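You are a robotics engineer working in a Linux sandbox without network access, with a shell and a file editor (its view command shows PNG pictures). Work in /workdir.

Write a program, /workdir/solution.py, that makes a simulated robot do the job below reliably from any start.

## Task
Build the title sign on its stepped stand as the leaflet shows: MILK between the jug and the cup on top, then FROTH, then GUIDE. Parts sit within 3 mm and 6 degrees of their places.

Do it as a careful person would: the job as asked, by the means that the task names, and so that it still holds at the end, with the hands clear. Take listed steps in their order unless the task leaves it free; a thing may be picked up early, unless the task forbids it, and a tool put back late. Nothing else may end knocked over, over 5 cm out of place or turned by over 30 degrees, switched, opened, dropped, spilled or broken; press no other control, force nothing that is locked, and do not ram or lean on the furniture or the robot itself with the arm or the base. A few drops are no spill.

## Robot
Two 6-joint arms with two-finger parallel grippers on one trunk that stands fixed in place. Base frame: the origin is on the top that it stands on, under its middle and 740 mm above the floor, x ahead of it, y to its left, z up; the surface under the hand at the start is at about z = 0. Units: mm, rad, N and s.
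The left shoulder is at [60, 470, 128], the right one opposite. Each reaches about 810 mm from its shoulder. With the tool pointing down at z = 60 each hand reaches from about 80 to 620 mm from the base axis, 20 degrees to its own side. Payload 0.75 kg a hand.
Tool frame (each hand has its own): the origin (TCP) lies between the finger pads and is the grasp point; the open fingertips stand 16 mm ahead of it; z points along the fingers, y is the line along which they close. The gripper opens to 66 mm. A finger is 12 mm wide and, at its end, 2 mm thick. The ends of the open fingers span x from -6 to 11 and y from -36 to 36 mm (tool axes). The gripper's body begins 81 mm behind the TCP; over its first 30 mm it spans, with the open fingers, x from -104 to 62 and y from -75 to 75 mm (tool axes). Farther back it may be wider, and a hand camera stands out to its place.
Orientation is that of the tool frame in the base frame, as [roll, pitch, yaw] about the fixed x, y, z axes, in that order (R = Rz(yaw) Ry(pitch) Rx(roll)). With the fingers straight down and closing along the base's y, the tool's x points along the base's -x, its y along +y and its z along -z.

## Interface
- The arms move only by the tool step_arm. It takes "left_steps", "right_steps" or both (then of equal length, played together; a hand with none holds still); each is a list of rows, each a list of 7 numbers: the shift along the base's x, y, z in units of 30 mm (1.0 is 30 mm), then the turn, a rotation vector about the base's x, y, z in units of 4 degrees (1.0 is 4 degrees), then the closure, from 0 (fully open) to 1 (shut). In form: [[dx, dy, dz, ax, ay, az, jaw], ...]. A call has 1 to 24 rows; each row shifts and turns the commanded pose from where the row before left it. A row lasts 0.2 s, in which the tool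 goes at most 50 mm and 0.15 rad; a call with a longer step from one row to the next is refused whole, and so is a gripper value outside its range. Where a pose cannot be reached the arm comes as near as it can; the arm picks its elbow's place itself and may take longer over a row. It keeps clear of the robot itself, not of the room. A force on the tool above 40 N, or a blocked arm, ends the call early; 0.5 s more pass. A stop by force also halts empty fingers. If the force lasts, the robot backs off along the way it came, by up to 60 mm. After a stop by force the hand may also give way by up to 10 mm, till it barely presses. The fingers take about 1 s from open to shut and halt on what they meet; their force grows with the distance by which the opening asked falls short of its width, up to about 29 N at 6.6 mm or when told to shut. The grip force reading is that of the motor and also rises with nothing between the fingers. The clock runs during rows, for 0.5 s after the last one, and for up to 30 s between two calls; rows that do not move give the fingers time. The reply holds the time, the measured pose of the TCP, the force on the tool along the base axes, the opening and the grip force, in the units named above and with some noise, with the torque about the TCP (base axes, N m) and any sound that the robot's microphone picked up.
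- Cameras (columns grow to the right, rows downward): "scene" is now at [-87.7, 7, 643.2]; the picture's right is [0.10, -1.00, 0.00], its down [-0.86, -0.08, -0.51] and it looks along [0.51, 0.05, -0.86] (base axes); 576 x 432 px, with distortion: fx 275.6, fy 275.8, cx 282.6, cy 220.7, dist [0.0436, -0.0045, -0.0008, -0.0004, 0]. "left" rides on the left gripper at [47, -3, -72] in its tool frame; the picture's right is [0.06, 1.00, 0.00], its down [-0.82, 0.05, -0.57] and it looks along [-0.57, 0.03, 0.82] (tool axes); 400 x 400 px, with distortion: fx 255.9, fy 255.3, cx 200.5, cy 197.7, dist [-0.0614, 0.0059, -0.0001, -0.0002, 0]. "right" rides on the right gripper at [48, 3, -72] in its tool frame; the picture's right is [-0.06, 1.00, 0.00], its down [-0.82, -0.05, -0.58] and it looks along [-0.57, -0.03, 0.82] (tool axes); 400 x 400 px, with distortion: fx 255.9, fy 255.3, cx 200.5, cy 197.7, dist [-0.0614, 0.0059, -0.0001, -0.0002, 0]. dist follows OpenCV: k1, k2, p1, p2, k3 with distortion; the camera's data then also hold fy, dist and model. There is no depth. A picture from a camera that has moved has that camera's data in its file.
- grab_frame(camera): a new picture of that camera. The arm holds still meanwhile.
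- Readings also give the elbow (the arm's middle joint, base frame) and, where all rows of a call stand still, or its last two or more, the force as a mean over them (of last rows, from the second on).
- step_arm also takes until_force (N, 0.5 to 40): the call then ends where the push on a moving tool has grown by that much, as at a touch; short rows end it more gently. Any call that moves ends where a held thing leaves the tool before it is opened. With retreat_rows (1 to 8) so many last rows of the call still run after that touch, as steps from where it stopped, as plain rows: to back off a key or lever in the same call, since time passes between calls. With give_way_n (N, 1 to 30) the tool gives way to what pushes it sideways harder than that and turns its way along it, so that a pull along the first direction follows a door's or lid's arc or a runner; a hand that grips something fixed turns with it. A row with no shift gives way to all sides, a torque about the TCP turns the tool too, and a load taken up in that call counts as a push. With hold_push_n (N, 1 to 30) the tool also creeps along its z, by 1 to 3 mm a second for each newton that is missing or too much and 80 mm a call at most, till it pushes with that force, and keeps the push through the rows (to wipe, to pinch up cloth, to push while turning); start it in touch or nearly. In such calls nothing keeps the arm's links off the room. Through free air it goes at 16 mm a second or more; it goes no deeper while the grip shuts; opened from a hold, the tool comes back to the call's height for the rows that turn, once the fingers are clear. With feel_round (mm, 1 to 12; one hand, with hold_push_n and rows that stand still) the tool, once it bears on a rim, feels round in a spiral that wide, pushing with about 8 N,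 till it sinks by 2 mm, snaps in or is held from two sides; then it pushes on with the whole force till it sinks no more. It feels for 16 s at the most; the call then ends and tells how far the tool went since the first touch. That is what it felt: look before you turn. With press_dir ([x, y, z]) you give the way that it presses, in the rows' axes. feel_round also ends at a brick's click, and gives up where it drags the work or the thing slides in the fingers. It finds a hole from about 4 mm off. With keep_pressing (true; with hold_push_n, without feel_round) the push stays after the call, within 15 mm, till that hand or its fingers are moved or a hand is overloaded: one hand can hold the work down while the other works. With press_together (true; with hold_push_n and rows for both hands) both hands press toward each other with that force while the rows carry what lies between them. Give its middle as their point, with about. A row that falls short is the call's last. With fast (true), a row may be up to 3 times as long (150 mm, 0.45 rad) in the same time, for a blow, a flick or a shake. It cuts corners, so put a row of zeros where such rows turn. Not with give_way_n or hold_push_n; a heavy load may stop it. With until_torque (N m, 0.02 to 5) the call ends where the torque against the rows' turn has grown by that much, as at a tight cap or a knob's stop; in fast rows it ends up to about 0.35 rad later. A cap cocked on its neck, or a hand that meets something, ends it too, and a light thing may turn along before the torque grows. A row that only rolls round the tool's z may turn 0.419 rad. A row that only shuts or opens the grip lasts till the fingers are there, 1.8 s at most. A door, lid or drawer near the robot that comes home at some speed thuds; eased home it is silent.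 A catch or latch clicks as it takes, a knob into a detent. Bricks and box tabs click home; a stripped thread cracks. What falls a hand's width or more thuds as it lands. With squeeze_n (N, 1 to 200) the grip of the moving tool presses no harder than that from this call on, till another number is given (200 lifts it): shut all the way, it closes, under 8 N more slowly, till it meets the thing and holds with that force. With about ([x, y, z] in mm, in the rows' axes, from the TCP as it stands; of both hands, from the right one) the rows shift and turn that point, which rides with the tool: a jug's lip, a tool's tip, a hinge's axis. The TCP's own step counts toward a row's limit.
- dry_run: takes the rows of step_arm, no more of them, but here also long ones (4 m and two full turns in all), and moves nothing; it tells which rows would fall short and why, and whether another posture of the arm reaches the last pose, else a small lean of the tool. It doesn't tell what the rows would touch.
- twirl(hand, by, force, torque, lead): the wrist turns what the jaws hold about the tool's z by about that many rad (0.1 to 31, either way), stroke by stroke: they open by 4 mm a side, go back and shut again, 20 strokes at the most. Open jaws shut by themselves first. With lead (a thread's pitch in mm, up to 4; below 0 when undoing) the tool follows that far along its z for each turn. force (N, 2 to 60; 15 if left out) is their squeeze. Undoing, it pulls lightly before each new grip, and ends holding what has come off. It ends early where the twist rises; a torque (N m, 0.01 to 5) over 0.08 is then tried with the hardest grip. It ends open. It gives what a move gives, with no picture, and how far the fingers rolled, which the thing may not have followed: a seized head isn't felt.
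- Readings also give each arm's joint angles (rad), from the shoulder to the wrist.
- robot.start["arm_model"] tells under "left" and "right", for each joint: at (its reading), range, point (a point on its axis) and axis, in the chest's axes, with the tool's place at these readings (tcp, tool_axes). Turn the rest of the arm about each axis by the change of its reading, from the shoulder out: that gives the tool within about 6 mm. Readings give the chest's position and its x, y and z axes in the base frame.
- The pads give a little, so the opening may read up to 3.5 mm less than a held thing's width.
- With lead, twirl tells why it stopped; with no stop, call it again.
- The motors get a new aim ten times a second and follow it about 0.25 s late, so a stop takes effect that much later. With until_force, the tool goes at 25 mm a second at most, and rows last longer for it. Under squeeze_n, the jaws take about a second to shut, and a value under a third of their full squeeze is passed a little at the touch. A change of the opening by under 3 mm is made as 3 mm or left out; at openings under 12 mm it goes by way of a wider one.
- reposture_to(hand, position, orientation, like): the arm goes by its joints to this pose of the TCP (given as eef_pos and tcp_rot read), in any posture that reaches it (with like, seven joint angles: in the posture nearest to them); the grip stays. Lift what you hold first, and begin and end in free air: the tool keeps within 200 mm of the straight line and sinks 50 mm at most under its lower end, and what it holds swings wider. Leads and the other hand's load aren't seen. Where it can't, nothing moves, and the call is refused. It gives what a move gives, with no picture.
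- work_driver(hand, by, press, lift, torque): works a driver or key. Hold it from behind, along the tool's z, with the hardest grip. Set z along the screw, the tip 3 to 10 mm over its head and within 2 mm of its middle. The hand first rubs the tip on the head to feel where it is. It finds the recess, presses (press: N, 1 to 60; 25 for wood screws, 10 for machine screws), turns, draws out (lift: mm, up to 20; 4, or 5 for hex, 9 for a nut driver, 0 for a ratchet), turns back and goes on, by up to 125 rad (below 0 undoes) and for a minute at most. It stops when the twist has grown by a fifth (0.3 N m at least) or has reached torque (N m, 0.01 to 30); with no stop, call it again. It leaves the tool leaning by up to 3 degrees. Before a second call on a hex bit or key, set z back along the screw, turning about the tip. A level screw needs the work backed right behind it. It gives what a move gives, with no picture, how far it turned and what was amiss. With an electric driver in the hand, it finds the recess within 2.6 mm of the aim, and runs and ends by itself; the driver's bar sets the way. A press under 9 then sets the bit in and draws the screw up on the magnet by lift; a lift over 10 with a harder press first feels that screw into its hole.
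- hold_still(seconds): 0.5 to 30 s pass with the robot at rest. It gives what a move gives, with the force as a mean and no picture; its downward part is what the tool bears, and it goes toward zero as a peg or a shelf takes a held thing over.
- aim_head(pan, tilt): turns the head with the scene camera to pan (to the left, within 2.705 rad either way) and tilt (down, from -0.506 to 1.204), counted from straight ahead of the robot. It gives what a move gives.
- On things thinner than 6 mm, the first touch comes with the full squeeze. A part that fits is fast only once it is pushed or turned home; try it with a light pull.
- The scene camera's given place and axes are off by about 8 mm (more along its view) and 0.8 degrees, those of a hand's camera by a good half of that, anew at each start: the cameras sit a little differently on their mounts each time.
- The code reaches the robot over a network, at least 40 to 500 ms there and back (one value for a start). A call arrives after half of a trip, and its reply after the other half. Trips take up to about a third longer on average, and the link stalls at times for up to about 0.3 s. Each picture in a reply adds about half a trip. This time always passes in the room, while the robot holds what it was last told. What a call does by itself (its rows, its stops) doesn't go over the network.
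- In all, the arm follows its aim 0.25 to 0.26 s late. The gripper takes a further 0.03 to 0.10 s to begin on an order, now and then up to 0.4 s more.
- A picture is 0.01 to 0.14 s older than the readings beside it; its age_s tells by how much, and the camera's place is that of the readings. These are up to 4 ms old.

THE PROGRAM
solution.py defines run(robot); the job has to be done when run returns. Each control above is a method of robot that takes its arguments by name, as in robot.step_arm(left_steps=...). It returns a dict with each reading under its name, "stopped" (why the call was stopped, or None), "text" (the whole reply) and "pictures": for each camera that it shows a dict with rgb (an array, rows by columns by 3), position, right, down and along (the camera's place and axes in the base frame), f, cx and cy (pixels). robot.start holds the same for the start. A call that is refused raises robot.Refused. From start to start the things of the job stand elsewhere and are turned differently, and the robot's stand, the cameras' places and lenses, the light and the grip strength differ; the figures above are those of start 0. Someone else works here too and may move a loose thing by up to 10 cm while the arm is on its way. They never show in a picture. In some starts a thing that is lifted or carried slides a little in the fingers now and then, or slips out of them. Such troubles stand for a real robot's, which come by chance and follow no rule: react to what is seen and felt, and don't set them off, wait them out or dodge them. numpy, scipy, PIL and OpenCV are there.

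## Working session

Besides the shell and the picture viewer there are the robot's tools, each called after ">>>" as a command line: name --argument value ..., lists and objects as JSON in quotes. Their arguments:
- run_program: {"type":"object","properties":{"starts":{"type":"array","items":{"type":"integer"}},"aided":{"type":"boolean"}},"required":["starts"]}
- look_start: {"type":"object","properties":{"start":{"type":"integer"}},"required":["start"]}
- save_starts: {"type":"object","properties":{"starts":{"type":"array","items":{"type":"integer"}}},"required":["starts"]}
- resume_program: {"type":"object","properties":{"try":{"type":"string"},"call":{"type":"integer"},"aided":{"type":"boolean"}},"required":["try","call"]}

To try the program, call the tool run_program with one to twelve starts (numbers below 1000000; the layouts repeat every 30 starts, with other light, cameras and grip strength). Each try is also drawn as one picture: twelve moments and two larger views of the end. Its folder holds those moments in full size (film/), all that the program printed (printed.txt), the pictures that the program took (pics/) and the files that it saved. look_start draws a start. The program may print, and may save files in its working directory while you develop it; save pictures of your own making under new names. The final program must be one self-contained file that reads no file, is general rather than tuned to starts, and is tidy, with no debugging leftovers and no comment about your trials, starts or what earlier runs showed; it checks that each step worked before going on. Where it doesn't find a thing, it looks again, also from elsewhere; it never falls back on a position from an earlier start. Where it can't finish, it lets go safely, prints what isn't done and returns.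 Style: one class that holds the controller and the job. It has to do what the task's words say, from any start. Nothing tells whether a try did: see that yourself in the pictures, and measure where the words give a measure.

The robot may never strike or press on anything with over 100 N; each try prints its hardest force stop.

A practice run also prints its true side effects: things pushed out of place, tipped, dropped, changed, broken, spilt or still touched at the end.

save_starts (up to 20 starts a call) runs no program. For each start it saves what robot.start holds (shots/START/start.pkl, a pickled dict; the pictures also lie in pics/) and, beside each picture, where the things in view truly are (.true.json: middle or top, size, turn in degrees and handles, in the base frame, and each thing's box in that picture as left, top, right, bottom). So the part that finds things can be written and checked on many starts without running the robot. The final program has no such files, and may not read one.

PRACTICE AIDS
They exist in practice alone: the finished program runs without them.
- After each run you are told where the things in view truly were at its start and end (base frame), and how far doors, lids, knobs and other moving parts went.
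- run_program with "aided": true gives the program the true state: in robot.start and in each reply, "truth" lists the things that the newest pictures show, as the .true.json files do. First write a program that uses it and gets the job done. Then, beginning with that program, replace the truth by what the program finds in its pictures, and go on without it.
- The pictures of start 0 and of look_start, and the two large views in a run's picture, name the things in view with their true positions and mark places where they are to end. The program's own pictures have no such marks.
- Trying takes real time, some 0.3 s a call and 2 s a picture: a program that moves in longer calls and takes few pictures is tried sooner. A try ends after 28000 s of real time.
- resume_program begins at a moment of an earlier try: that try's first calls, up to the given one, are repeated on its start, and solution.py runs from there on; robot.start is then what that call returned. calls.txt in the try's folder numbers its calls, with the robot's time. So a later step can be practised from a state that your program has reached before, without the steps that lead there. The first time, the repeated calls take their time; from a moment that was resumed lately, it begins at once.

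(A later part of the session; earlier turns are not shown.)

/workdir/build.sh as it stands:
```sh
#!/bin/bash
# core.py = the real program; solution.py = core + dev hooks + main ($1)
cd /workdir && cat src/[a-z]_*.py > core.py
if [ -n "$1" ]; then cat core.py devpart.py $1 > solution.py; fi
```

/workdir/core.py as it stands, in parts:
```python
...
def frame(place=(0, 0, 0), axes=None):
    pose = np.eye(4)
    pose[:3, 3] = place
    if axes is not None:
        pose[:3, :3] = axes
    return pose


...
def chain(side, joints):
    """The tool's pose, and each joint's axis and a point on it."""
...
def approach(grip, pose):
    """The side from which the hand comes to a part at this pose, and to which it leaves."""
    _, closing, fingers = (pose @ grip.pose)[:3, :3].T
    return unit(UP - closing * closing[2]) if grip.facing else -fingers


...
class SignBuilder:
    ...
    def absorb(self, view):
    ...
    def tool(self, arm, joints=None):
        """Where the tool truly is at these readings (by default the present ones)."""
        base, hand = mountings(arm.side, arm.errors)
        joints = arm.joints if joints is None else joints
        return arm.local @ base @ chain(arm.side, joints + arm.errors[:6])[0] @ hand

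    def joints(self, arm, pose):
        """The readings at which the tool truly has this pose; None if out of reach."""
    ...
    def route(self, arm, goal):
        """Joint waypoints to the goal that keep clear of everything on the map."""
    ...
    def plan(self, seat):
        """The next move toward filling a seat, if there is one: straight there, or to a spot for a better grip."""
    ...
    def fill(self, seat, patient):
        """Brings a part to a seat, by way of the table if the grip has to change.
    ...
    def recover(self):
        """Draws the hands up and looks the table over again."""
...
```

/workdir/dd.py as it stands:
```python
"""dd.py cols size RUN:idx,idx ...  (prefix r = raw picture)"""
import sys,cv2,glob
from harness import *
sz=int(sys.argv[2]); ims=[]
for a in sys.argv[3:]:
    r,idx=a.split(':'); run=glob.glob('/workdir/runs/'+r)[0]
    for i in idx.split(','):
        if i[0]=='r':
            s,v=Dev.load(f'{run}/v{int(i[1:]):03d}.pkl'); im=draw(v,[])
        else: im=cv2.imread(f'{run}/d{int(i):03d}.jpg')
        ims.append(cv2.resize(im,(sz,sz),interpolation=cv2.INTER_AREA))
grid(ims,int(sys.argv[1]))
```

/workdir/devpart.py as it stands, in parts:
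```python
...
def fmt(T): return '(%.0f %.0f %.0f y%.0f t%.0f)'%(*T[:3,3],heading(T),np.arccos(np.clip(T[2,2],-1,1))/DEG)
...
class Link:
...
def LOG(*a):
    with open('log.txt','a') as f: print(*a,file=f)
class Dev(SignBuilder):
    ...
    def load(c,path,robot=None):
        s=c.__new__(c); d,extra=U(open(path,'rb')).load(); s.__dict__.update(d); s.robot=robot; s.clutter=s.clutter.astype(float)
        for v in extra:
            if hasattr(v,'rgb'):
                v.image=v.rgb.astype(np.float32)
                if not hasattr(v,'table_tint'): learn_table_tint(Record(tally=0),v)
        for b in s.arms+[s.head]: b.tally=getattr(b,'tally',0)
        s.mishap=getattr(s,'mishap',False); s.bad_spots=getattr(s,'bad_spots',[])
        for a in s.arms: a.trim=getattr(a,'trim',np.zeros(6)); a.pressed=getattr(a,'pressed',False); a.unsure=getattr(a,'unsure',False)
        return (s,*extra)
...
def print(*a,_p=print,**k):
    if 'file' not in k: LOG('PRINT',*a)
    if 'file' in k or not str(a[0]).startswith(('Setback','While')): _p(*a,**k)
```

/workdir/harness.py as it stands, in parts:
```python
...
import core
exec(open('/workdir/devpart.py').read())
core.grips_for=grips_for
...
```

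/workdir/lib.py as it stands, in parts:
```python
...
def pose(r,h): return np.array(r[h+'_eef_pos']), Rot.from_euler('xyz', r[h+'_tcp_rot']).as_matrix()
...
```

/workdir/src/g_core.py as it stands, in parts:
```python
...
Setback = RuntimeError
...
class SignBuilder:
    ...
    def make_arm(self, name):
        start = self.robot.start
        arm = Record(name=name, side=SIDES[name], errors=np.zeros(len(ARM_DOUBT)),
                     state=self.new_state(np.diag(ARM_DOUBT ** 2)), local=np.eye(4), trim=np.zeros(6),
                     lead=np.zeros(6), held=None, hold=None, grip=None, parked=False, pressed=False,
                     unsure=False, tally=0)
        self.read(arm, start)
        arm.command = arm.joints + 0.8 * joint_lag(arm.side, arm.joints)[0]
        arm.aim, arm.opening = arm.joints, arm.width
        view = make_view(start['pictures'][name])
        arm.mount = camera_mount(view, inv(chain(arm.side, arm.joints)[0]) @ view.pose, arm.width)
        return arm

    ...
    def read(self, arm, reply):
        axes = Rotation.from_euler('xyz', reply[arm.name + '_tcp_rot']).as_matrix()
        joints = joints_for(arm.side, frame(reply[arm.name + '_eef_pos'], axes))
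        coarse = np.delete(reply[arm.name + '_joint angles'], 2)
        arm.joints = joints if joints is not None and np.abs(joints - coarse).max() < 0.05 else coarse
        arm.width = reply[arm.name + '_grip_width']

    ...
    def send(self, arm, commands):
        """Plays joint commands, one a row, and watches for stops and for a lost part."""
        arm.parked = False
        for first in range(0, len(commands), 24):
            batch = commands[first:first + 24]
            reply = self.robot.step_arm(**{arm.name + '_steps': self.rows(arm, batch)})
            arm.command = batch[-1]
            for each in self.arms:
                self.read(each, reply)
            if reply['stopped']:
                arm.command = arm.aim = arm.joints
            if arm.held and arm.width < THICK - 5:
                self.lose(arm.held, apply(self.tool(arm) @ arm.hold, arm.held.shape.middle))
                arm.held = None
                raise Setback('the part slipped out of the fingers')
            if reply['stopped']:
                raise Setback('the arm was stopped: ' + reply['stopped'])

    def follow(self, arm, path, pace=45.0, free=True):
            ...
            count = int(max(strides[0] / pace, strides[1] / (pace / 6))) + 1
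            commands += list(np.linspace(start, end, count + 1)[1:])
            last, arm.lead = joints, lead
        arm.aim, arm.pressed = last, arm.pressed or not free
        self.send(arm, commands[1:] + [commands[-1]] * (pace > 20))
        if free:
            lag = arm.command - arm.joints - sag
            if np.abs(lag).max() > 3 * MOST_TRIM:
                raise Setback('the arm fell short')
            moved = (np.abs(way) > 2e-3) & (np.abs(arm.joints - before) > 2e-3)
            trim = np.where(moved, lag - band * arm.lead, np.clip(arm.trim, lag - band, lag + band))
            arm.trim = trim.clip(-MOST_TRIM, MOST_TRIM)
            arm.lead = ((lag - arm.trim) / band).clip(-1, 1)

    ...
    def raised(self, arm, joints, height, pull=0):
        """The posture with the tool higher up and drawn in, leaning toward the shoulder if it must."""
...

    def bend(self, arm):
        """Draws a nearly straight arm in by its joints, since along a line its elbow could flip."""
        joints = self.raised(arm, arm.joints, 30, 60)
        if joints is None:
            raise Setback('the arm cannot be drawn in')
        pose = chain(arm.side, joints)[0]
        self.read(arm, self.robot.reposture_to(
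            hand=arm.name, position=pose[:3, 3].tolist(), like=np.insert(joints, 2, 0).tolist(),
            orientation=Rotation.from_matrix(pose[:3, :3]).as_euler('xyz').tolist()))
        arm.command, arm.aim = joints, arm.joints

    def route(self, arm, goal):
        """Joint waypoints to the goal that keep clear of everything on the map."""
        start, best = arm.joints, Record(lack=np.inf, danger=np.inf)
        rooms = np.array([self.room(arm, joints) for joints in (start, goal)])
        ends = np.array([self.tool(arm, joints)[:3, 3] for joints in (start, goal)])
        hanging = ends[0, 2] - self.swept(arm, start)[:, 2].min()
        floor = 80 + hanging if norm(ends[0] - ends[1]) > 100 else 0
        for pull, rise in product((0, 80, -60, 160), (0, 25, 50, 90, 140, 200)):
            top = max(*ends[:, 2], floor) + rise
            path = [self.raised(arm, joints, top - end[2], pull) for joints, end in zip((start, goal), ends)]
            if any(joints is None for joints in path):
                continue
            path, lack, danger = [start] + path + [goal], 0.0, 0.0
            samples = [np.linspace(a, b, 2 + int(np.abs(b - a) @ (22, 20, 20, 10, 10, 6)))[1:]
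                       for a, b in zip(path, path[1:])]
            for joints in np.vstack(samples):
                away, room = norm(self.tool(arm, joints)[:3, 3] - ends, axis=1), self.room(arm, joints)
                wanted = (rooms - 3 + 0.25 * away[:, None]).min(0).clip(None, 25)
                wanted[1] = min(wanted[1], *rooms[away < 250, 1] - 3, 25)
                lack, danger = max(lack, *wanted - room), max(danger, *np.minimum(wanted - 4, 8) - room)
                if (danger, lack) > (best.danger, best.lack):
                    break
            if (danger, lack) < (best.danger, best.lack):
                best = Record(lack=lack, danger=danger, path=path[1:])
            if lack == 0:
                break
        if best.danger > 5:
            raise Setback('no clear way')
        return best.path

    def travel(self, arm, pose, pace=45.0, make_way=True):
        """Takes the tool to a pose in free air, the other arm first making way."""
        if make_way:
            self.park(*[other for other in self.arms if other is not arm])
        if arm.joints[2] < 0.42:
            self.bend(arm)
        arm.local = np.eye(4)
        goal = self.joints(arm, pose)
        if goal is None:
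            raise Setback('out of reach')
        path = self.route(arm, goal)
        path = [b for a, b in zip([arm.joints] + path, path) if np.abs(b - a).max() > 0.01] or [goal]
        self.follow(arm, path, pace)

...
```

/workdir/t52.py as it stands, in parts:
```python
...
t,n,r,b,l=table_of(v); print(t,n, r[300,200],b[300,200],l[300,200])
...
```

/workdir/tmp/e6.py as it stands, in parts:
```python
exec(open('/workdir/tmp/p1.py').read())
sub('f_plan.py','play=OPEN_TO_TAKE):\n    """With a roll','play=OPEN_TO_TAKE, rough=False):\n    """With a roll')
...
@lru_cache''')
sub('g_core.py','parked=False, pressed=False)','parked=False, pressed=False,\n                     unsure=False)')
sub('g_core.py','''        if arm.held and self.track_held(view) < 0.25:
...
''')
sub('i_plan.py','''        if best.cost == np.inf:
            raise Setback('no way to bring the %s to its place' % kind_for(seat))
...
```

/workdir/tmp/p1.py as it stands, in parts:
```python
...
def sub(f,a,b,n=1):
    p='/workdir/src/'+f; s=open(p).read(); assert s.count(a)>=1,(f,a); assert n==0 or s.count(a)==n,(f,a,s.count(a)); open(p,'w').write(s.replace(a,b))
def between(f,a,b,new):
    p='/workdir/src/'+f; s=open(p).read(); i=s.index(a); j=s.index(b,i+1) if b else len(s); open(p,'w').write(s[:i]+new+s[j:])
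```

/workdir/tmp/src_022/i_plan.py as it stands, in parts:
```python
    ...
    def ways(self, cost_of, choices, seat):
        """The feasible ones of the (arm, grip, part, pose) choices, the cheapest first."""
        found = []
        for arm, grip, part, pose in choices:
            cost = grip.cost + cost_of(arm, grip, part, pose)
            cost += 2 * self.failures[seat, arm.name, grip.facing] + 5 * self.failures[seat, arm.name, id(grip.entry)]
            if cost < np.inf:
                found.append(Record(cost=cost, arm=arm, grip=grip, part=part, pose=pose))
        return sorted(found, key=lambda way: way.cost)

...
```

```bash
cd /workdir && ls main*; for f in main_res*; do echo "# $f"; cat $f; done; ls runs/022_start17/plan13*; cat > t60.py <<'E'
from harness import *
class R:
    def dry_run(s,**k): return {'text':''}
    calls=0; time=0
s,=Dev.load('runs/022_start17/plan137.pkl',R()); s.__class__=SignBuilder
m=s.plan((0,5)); arm,g,part=m.start.arm,m.start.grip,m.start.part
print(m.cost,m.start.cost,g.cost)
arm.opening=g.width+g.play
P=frame(45*approach(g,part.pose))@part.pose@g.entry
goal=s.joints(arm,P); print(arm.joints)
for q in s.route(arm,goal): print(q,fmt(s.tool(arm,q)),s.tool(arm,q)[:3,2])
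print(s.joints(arm,part.pose@g.entry))
E
python t60.py
```

```text
main_drop.py
main_full.py
main_hand.py
main_inject.py
main_survey.py
# main_res*
runs/022_start17/plan133.pkl
runs/022_start17/plan137.pkl
138.4423812815058 123.81059219246909 12.0
[-0.14  0.52  1.74  3.06  0.26 -2.5 ]cat: 'main_res*': No such file or directory
Traceback (most recent call last):
  File "/workdir/t60.py", line 11, in <module>
    for q in s.route(arm,goal): print(q,fmt(s.tool(arm,q)),s.tool(arm,q)[:3,2])
             ~~~~~~~^^^^^^^^^^
  File "/workdir/core.py", line 1587, in route
    raise Setback('no clear way')
RuntimeError: no clear way
```

```bash
cd /workdir && sed -i "s#s,=Dev.load('runs/022_start17/plan137.pkl',R())#s,v=Dev.load('runs/022_start17/v136.pkl',R())#" t60.py && python t60.py; cat main_drop.py
```

```text
134.5030043211699 119.87121523213321 12.0
[ 0.15 -0.53  1.74 -0.07  1.97  0.12]
[ 0.15 -0.53  1.74 -0.07  1.97  0.12] (234 -450 325 y-180 t179) [-0.01  0.02 -1.  ]
[ 0.49 -0.5   1.92 -0.82  2.12  1.91] (222 -523 325 y82 t135) [-0.1  -0.7  -0.71]
[ 0.48 -0.11  2.62 -0.75  1.25  2.59] (222 -523 51 y82 t135) [-0.1  -0.7  -0.71]
[ 0.34 -0.01  2.7  -0.9   1.07  2.67]
START=int(os.getcwd().split('start')[-1]) if 'start' in os.getcwd() else 0
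class Dropper(Dev):
    """opens the fingers at a random moment of a carry"""
    victim=None
    def arm_drop(s,rs): s.victim=[rs.choice([0,1,1,1,1,2]),rs.uniform(.15,1)]
    def send(s,arm,commands):
        if s.victim and arm.held and len(commands)>3 and s.carrying:
            if s.victim[0]==0:
                k=max(1,int(len(commands)*s.victim[1])); s.victim=None; super().send(arm,commands[:k]); o=arm.opening; arm.opening=min(66,arm.width+12)
                s.robot.step_arm(**{arm.name+'_steps':s.rows(arm,[arm.command]*3)}); arm.opening=o
                LOG('PRINT Setback: INJECTED',arm.held.kind,fmt(s.tool(arm)@arm.hold)); return super().send(arm,[arm.command])
            s.victim[0]-=1
        super().send(arm,commands)
    def set_jaws(s,arm,o):
        s.carrying=o==0; super().set_jaws(arm,o)
class Collect(Dropper):
    def build(s):
        rs=np.random.RandomState(START); s.persist(s.survey); s.persist(s.clear_round_stand,tries=3)
        for seat in SEATS[:6]: s.persist(s.fill,seat,True,tries=2)
        for seat in [(1,2),(1,0),(0,0),(2,3),(1,1),(2,0),(1,4)]:
            if not s.spare(seat): continue
            s.arm_drop(rs); s.hints=[]; s.persist(s.fill,seat,True,tries=1)
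            if not s.hints: continue
            try:
                s.recover(); p=s.hints[0].place.copy(); p[2]=60 if clearance(p[None],[s.stand])<10 else 25; idx=[]
                for az in (-50,0,50): idx.append(s.look_at(p,200,az,65).n)
                r=s.robot.hold_still(seconds=.5); LOG('DROPPED',kind_for(seat),p.round().tolist(),idx,[(t['centre'],t['yaw'],t['tilt']) for t in r.get('truth',{}).get('things',r.get('truth',[])) if t['name'].lower() in('letter '+kind_for(seat).lower(),) or kind_for(seat)=='jug' and 'jug' in t['name']] if isinstance(r.get('truth'),dict) else [(t['centre'],t['yaw'],t['tilt']) for t in r.get('truth',[]) if t['name'].lower()=='letter '+kind_for(seat).lower() or kind_for(seat)=='jug' and 'jug' in t['name']])
            except Exception as e: LOG('PRINT collect',repr(e))
        s.park(*s.arms)
def run(robot):
    s=(Collect if START>=1000 else Dev)(Link(robot))
    try: s.build()
    except Exception: print(traceback.format_exc()[-900:])
    s.dump('end'); print('t',s.robot.time,'calls',s.robot.calls,'views',s.n,'cpu %.0f'%time.process_time())
```

```bash
cd /workdir && cat > main_resume.py <<'E'
class Talk(Link):
    def __getattr__(s,name):
        f=Link.__getattr__(s,name)
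        def call(**k):
            r=f(**k)
            if name in('step_arm','reposture_to'): LOG(name,len(k.get('right_steps',[])),np.round(r['right_joint angles'],2),r['right_eef_pos'],'|',' '.join(l for l in r['text'].split('\n') if not l.startswith(('left_','right_','chest','head','time')))[:500])
            return r
        return call
def run(robot):
    s,v=Dev.load('/workdir/runs/022_start17/v136.pkl',Talk(robot)); s.absorb(v)
    for k in range(3):
        try:
            if k: s.recover()
            s.fill((0,5),True)
        except Exception as e: LOG('EXC',repr(e))
        a=s.arms[1]; LOG('cmd',a.command,fmt(chain(-1,a.command)[0]),'read',a.joints)
E
./build.sh main_resume.py
```

```text
(no output)
```

>>> resume_program --try "022_start17" --call 433 --aided true

```text
start 17: the program ran to its end; ended at 845 s after 6 calls; force stops 0; side effects: none; picture: runs/026_start17/film.png
truly, at the start (base frame, mm): stepped sign stand middle [348.0, -33.0, 59.0], turned -95.0 degrees; five-slot rail middle [151.0, 245.0, 8.0], turned 145.0 degrees; letter g middle [414.0, 204.0, 37.0], turned -85.0 degrees; letter u middle [383.0, -329.0, 38.0], turned -86.0 degrees; letter i middle [354.0, 244.0, 38.0], turned -85.0 degrees; letter d middle [401.0, 341.0, 38.0], turned -85.0 degrees; letter e middle [405.0, 295.0, 38.0], turned -85.0 degrees; five-slot rail middle [60.0, -221.0, 8.0], turned -80.0 degrees; letter f middle [410.0, 249.0, 38.0], turned -85.0 degrees; letter r middle [413.0, -524.0, 29.0], turned -54.0 degrees; letter o middle [442.0, -371.0, 37.0], turned -86.0 degrees; letter t middle [380.0, -283.0, 38.0], turned -86.0 degrees; letter h middle [345.0, 336.0, 38.0], turned -85.0 degrees; six-slot rail middle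 [215.0, -43.0, 8.0], turned -89.0 degrees; wooden jug picture middle [204.0, -288.0, 29.0], turned 89.0 degrees; letter m middle [439.0, -326.0, 38.0], turned -86.0 degrees
truly, at the end (base frame, mm): stepped sign stand middle [348.0, -32.0, 59.0], turned -95.0 degrees; five-slot rail middle [342.0, -32.0, 68.0], turned 85.0 degrees; letter g middle [413.0, 204.0, 37.0], turned -85.0 degrees; letter u middle [383.0, -329.0, 38.0], turned -86.0 degrees; letter i middle [354.0, 244.0, 38.0], turned -85.0 degrees; letter d middle [401.0, 341.0, 38.0], turned -85.0 degrees; letter e middle [405.0, 295.0, 38.0], turned -85.0 degrees; five-slot rail middle [290.0, -27.0, 22.0], turned -95.0 degrees; letter f middle [409.0, 249.0, 38.0], turned -85.0 degrees; letter o middle [442.0, -372.0, 37.0], turned -86.0 degrees; letter t middle [380.0, -284.0, 38.0], turned -87.0 degrees; letter h middle [345.0, 336.0, 38.0], turned -85.0 degrees; six-slot rail middle [394.0, -37.0, 114.0], turned -95.0 degrees; wooden jug picture middle [404.0, 65.0, 140.0], turned -95.0 degrees; letter m middle [400.0, 25.0, 140.0], turned -96.0 degrees; letter i middle [396.0, -17.0, 140.0], turned -95.0 degrees
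```

```bash
cd /workdir; ls runs | tail -5; cut -c1-700 runs/026_start17/log.txt
```

```text
022_start53
022_start54
022_start58
022_start61
026_start17
  view 136 h run c0 t0 sc 0.73 [ 0.  -0.1  0.2  0.  -0.   0. ] low:
PLAN c0 t0 (0, 5) cup right spot (180 -35 11 y-60 t0) cost 134.4 f0 lean 45 at [0. 1. 0.] cpu 4.5
     take cup right (216 -564 6 y-8 t90) w34 cost 12.0 
step_arm 24 [ 0.55 -0.46  0.    1.79 -0.81  2.19  1.85] [229.5, -504.8, 357.1] | right hand out of reach, approached as far as the arm can: row 16 (row 16: joint 5 at its end (1 is at the shoulder); short by 4.0 mm and 0.07 rad) right joints allow a turn about the tool's z of: [1.047, -4.887]
EXC RuntimeError('the arm fell short')
cmd [ 0.48 -0.11  2.62 -0.75  1.25  2.59] (236 -524 59 y85 t132) read [ 0.55 -0.46  1.79 -0.81  2.19  1.85]
step_arm 24 [ 0.55 -0.44  0.    1.77 -0.83  2.19  1.83] [234.9, -503.8, 361.1] | right hand out of reach, approached as far as the arm can: row 1 (row 1: joint 5 at its end (1 is at the shoulder); short by 31.0 mm and 0.035 rad) right joints allow a turn about the tool's z of: [1.222, -4.887]
step_arm 3 [ 0.54 -0.45  0.    1.95 -0.76  2.08  1.94] [236.9, -504.5, 313.3] | right joints allow a turn about the tool's z of: [1.047, -4.887]
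EXC RuntimeError('the arm fell short')
cmd [ 0.05 -0.59  1.85 -0.09  1.89  0.03] (227 -477 303 y-180 t175) read [ 0.54 -0.45  1.95 -0.76  2.08  1.95]
step_arm 24 [ 0.36 -0.3   0.    1.93 -0.83  2.19  2.25] [238.5, -529.6, 311.1] | right joints allow a turn about the tool's z of: [0.0, 0.0]
step_arm 24 [ 0.25 -0.23  0.    1.89 -0.85  2.19  2.56] [246.5, -549.2, 311.3] | right joints allow a turn about the tool's z of: [0.349, -1.571]
step_arm 13 [ 0.24 -0.23  0.    1.88 -0.85  2.19  2.59] [247.5, -550.5, 311.8] | right hand out of reach, approached as far as the arm can: row 2 (row 2: joint 5 at its end (1 is at the shoulder); short by 3.0 mm and 0.035 rad) right joints allow a turn about the tool's z of: [0.349, -5.585]
EXC RuntimeError('the arm fell short')
cmd [ 0.61 -0.5   1.83 -0.86  2.14  1.97] (233 -506 359 y76 t131) read [ 0.24 -0.23  1.89 -0.85  2.19  2.59]
```

```bash
cd /workdir && cat > tmp/e.py <<'E'
exec(open('/workdir/tmp/p1.py').read())
sub('g_core.py',"unsure=False, tally=0)","unsure=False, strayed=False, tally=0)")
sub('g_core.py',"""            if reply['stopped']:
                arm.command = arm.aim = arm.joints
""","""            stop = reply['stopped'] or 'out of reach' in reply['text'] and 'out of reach'
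            if stop:
                arm.command, arm.aim, arm.strayed = arm.joints, arm.joints, True
""")
sub('g_core.py',"""            if reply['stopped']:
                raise Setback('the arm was stopped: ' + reply['stopped'])
""","""            if stop:
                raise Setback('the arm was stopped: ' + stop)
""")
sub('g_core.py',"""                raise Setback('the arm fell short')
""","""                arm.strayed = True
                raise Setback('the arm fell short')
""")
between('g_core.py',"    def bend(self, arm):","    def route(",'''    def reposture(self, arm, pull=0):
        """Lifts the tool and draws it in by the joints, which also renews the commanded pose."""
        joints = self.raised(arm, arm.joints, 30, pull)
        if joints is None:
            raise Setback('the arm cannot be drawn up')
        pose = chain(arm.side, joints)[0]
        self.read(arm, self.robot.reposture_to(
            hand=arm.name, position=pose[:3, 3].tolist(), like=np.insert(joints, 2, 0).tolist(),
            orientation=Rotation.from_matrix(pose[:3, :3]).as_euler('xyz').tolist()))
        arm.command, arm.aim, arm.trim = joints, arm.joints, np.zeros(6)
        arm.strayed = arm.parked = False

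''')
sub('g_core.py',"""        if arm.joints[2] < 0.42:
            self.bend(arm)
""","""        if arm.joints[2] < 0.42:
            # Along a line, the elbow of a nearly straight arm could flip.
            self.reposture(arm, 60)
        elif arm.strayed:
            self.reposture(arm)
""")
sub('i_plan.py',"+ 5 * self.failures[seat, arm.name, id(grip.entry)]","+ 8 * self.failures[seat, arm.name, id(grip.entry)]")
s=open('/workdir/devpart.py').read()
s=s.replace("a.unsure=getattr(a,'unsure',False)","a.unsure=getattr(a,'unsure',False); a.strayed=getattr(a,'strayed',False)")
s=s.replace("            return r\n        return call\ndef LOG","            if name=='step_arm':\n                for l in r['text'].split('\\n'):\n                    if not l.startswith(('left_','right_','chest','head','time','left joints allow','right joints allow')) and l.strip(): LOG('     TEXT',l[:250])\n            return r\n        return call\ndef LOG")
open('/workdir/devpart.py','w').write(s)
E
python tmp/e.py; ./build.sh; python st.py '02[012]_*' 'slipped|made out' | grep -v INJECTED | cut -c1-170 | grep -B1 -v '^==' | grep -v '^--'
```

```text
== 020_start5
c87 v33 rail5 r f1/0: STOP97 !the part slipped out of the fingers@35
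== 021_start18
c59 v18 rail5 r f1/0: STOP66 !the part slipped out of the fingers@20
== 021_start19
c106 v34 rail5 r f-1/0: STOP114 !the part slipped out of the fingers@36
== 022_start53
c54 v22 rail5 r f1/0: STOP62 !the part slipped out of the fingers@24 ?ra.41@29
```

```bash
cd /workdir && grep -n -m1 -B14 -A32 "noplan" runs/022_start53/log.txt | cut -c1-170
```

```text
105-     press9 [ 3.  -0.  -4.1] -> [-0.2  0.7  1.6  4.6  0.5  0.3]
106-     press1 [-0.  0. -3.] -> [-0.1  0.5  1.2  3.3  0.3  0.3]
107-  view 36 r seat_rail c101 t278 sc 0.73 [ 0.2  0.1 -0.4  0.1  0.1  0.1] low:
108-     held 0.73 [ 0.3  0.   0.1 -0.1 -0.4 -0.3]
109-  view 37 r release c105 t284 sc 0.77 [-0.1  0.2  0.2  0.   0.1  0.1] low:
110-     misfit rail5 0.82 [ 0.  0.  0.  0. -0. -0.] False
111-  view 38 h head_survey c108 t291 sc 0.78 [ 0.1  0.3  0.1 -0.  -0.  -0. ] low:
112-  view 39 h head_survey c110 t294 sc 0.78 [ 0.2  0.1 -0.  -0.   0.  -0. ] low:
113-  view 40 h head_survey c112 t298 sc 0.78 [ 0.2 -0.   0.4  0.  -0.1  0. ] low:
114-     + rail5 (129 -168 23 y-111 t91)
115-  view 41 r find_rails c115 t329 sc 0.78 [-0.  -0.1 -0.1  0.1  0.   0.1] low:
116-     confirm rail5 0.70 -> 0.70 own 0.70
117-  view 42 r find_rails c117 t334 sc 0.78 [ 0.1  0.2 -0.   0.1 -0.  -0.1] low:
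118-     confirm rail5 0.81 -> 0.81 own 0.81
119:PRINT Setback: noplan rail5
120-PLAN c117 t334 (0, None) rail6 right final cost 1.2 f1 lean 10 at [20.  0.  5.] cpu 0.9
121-     take rail6 right (275 -90 0 y-90 t0) w28 cost 0.7 
122-  view 43 r take c119 t342 sc 0.72 [0.  0.1 0.1 0.1 0.  0. ] low:
123-     confirm rail6 0.84 -> 0.84 own 0.84
124-     settle [ 1.1 -0.2 -0.1] 1
125-  view 44 r take c121 t344 sc 0.71 [-0.1 -0.6  0.3  0.1  0.1  0. ] low:
126-     confirm rail6 0.81 -> 0.81 own 0.81
127-     settle [ 0.  -0.3  0.1] 1
128-     settle [-0.7  0.5  0.2] 1
129-     shut 27.0
130-  view 45 r take c126 t350 sc 0.69 [-0.1  0.3 -0.1  0.   0.1  0. ] low:
131-     held 0.80 [ 0.3  0.1 -0.6 -0.3 -0.1 -0.3]
132-  view 46 r check c128 t354 sc 0.80 [-0.3  0.1  0.2 -0.2 -0.  -0. ] low:
133-     held 0.72 [ 0.2 -0.   0.1 -0.2  0.1  0. ]
134-     confirm stand 0.84 -> 0.84 own 0.73
135-PRINT Setback: INJECTED rail6 (444 -73 146 y-84 t1)
136-PRINT Setback: the part slipped out of the fingers
137-  view 47 h head_survey c136 t368 sc 0.74 [ 0.3  0.  -0.2 -0.   0.  -0. ] low:
138-  view 48 h head_survey c138 t371 sc 0.78 [-0.  -0.2  0.2 -0.   0.1 -0. ] low:
139-  view 49 h head_survey c140 t374 sc 0.77 [ 0.  0.  0.  0. -0.  0.] low:
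140-     + rail6 (442 -74 107 y-84 t1)
141-  view 50 l find_rails c143 t407 sc 0.79 [-0.6 -0.6 -0.3 -0.   0.   0.1] low:
142-     confirm rail6 0.82 -> 0.82 own 0.82
143-  view 51 r find_rails c146 t418 sc 0.72 [ 0.4  0.1 -0.1 -0.2 -0.1 -0.1] low:
144-     confirm rail6 0.76 -> 0.76 own 0.76
145-PLAN c146 t418 (0, None) rail6 right final cost 4.1 f-1 lean 0 at [60.  0.  5.] cpu 0.7
146-     take rail6 right (443 -74 106 y-84 t1) w28 cost 4.0 
147-  view 52 r take c148 t425 sc 0.75 [-0.2 -0.1 -0.1  0.   0.2  0.1] low:
148-     confirm rail6 0.79 -> 0.79 own 0.79
149-     settle [-0.2 -0.5  2.9] 1
150-  view 53 r take c150 t427 sc 0.78 [-0.1 -0.3  0.2 -0.   0.1  0.1] low:
151-     confirm rail6 0.78 -> 0.78 own 0.78
```

```bash
cd /workdir && grep -n "rail5 (.* t9\|rail5 (.* t8" runs/022_start53/log.txt | head; python dd.py 3 500 022_start53:r41,r42,r38 022_start29:r41,r42,r38; python st.py 022_start29 | head -12; python st.py 022_start40 | head -14;  python st.py 022_start43 | head -8
```

```text
76:     + rail5 (132 -169 17 y-114 t91)
114:     + rail5 (129 -168 23 y-111 t91)
== 022_start29

c48 v18 rail5 l f-1/0: !INJECTED rail5 (329 36 133 y-115 t4)@21 !the part slipped out of the fingers@21 ?ra.37@26
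c74 v26 rail5 r f1/0: !something is in the way of the@32
c100 v36 rail5 r f1/0: !something is in the way of the@39
c116 v43 rail5 r f1/0: !something is in the way of the@46
c135 v50 rail5 r SPOT f1/0: -2
c148 v52 rail5 r f-1/0: !something is in the way of the@58
c177 v62 rail5 r f-1/0: !something is in the way of the@65
c184 v65 rail5 r f-1/0: 1 1 =.84
c201 v70 rail6 r f1/10: 5 o1 1 =.83
c227 v77 I l f-1/38: 6 1 =.75
== 022_start40

c134 v31 rail5 l f-1/0: !INJECTED rail5 (218 35 140 y-91 t3)@34 !the part slipped out of the fingers@34
c214 v37 rail5 r f1/0: ?ra.06@38 !the rail5 is not where it was@38
c226 v41 rail5 r f-1/0: 10 o10 o3 o-0 -1 =.86
c254 v49 rail5 r f1/0: ?ra.01@50 !the rail5 is not where it was@50
c264 v53 rail5 l f-1/0: ?ra.29@54 !the rail5 is not where it was@54
c274 v57 rail5 l f1/0: ?ra.05@58 !the rail5 is not where it was@58
c284 v61 rail5 l f-1/10: ?ra.30@62 !the rail5 is not where it was@62
c294 v65 rail5 l f1/10: ?ra.09@66 !the rail5 is not where it was@66
c304 v69 rail5 r f1/10: ?ra.03@70 !the rail5 is not where it was@70
c306 v70 rail6 l f-1/10: ?ra.23@71 !the rail6 is not where it was@71
c317 v74 rail6 r f1/0: ?ra.39@75 !the rail6 is not where it was@75 ?ra.11@79 ?ra.05@80 ?ra.38@84 ?ra.11@85 !the rail6 cannot be found@85 ?ra.06@90
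c371 v95 rail6 l f1/0: ?ra.32@96 !the rail6 is not where it was@96
== 022_start43

c63 v18 rail5 r f1/0: 8 o4 o1 0 =.83
c111 v26 rail5 r f1/0: 13 o13 o6 o1 0 =.82
c145 v34 rail6 r f1/10: !INJECTED rail6 (466 -90 140 y-86 t1)@38 !the part slipped out of the fingers@38 ?ra.48@42 ?ra.34@43 ?ra.48@47 ?ra.34@48 !the rail6 cannot be found@48 ?ra.47@52 ?ra.33@53 ?ra.48@57 ?ra.32@58 !the rail6 cann
c296 v88 O r f1/0: !INJECTED O (442 -390 58 y-90 t0)@90 !the part slipped out of the fingers@90 ?ra.46@94 ?ra.37@95
c332 v99 O r f-1/0: 13 o11 o7 2 o2 =.86
c361 v107 R r SPOT f-1/20: 0
```

View /workdir/tmp/a.png

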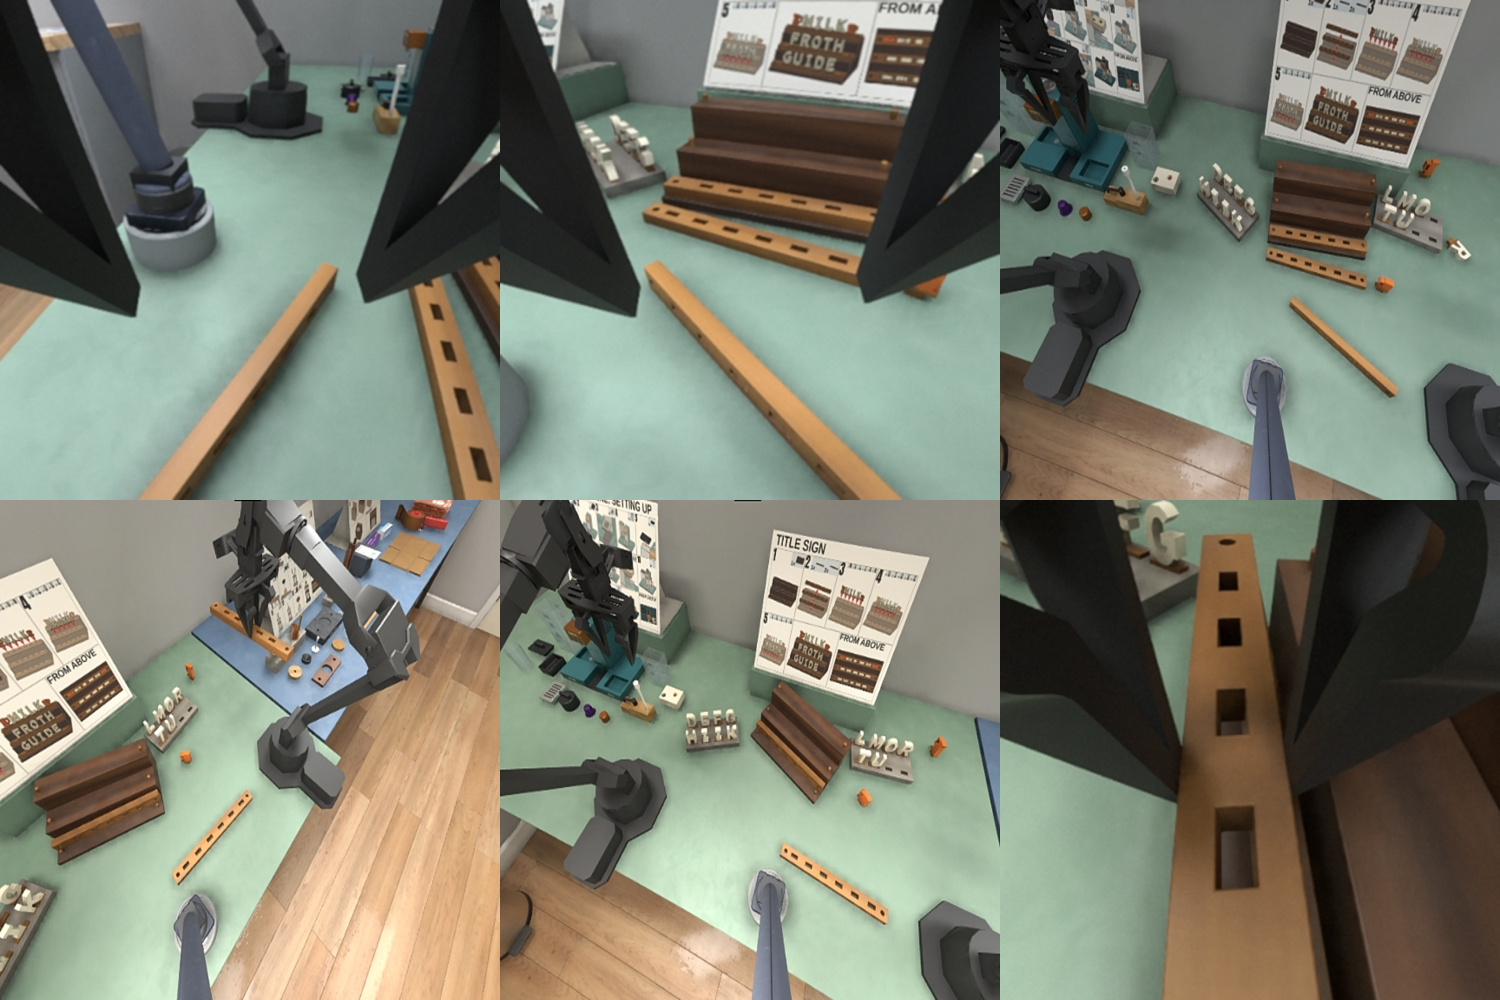

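```bash
cd /workdir && python dd.py 3 520 022_start43:41,42,43 022_start40:37,38,50; grep -A14 "INJECTED rail6" runs/022_start43/log.txt | cut -c1-150; grep -A14 "INJECTED rail5" runs/022_start40/log.txt | cut -c1-150
```

```text
PRINT Setback: INJECTED rail6 (466 -90 140 y-86 t1)
PRINT Setback: the part slipped out of the fingers
  view 39 h head_survey c165 t316 sc 0.76 [-0.1  0.1 -0.1 -0.  -0.  -0. ] low:
  view 40 h head_survey c167 t320 sc 0.77 [ 0.2 -0.1 -0.2  0.   0.1 -0. ] low:
  view 41 h head_survey c169 t323 sc 0.76 [-0.  -0.3  0.2  0.  -0.1  0. ] low:
     + rail6 (483 -88 122 y-87 t91)
  view 42 l find_rails c172 t361 sc 0.64 [-0.3 -0.3 -0.3 -0.1  0.   0. ] low: rail6 0.46/393
     confirm rail6 0.45 -> 0.48 own 0.48
  view 43 r find_rails c175 t373 sc 0.53 [ 0.1 -0.  -0.2 -0.1 -0.  -0.1] low: rail6 0.11/361
     confirm rail6 0.11 -> 0.34 own 0.34
  view 44 h head_survey c178 t380 sc 0.78 [-0.1 -0.1  0.1 -0.  -0.   0. ] low:
  view 45 h head_survey c180 t384 sc 0.77 [-0.  -0.1 -0.1 -0.   0.  -0. ] low:
  view 46 h head_survey c182 t388 sc 0.76 [ 0.2 -0.4  0.3  0.  -0.1  0. ] low:
     + rail6 (483 -88 122 y-87 t91)
  view 47 l find_rails c185 t426 sc 0.64 [-0.1 -0.1 -0.  -0.1  0.   0.1] low: rail6 0.46/402
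PRINT Setback: INJECTED rail5 (218 35 140 y-91 t3)
PRINT Setback: the part slipped out of the fingers
  view 35 h head_survey c154 t296 sc 0.74 [ 0.1 -0.1  0.1 -0.  -0.   0. ] low: rail6 0.45/188
     + rail5 (194 46 0 y-103 t0)
  view 36 h head_survey c156 t302 sc 0.76 [ 0.2 -0.5  0.  -0.   0.1  0. ] low: cup 0.48/34
  view 37 h head_survey c158 t305 sc 0.76 [-0.7 -0.3  0.5  0.   0.   0. ] low: cup 0.40/30
PLAN c214 t305 (2, None) rail5 right final cost 2.2 f1 lean 0 at [0. 0. 5.] cpu 1.3
     take rail5 right (108 -289 -0 y-18 t0) w28 cost 0.0 
  view 38 r take c217 t332 sc 0.06 [-0.  0.  0. -0.  0. -0.] low: rail5 0.06/312
     confirm rail5 0.06 -> 0.06 own 0.06
PRINT Setback: the rail5 is not where it was
  view 39 h head_survey c222 t344 sc 0.75 [-0.1  0.   0.1 -0.   0.   0. ] low: cup 0.48/30
     + rail5 (57 -251 0 y-18 t0)
  view 40 h head_survey c224 t349 sc 0.76 [ 0.3 -0.2  0.1 -0.   0.   0. ] low: cup 0.46/34
  view 41 h head_survey c226 t353 sc 0.76 [-0.5 -0.2  0.5  0.  -0.   0. ] low: cup 0.37/30
```

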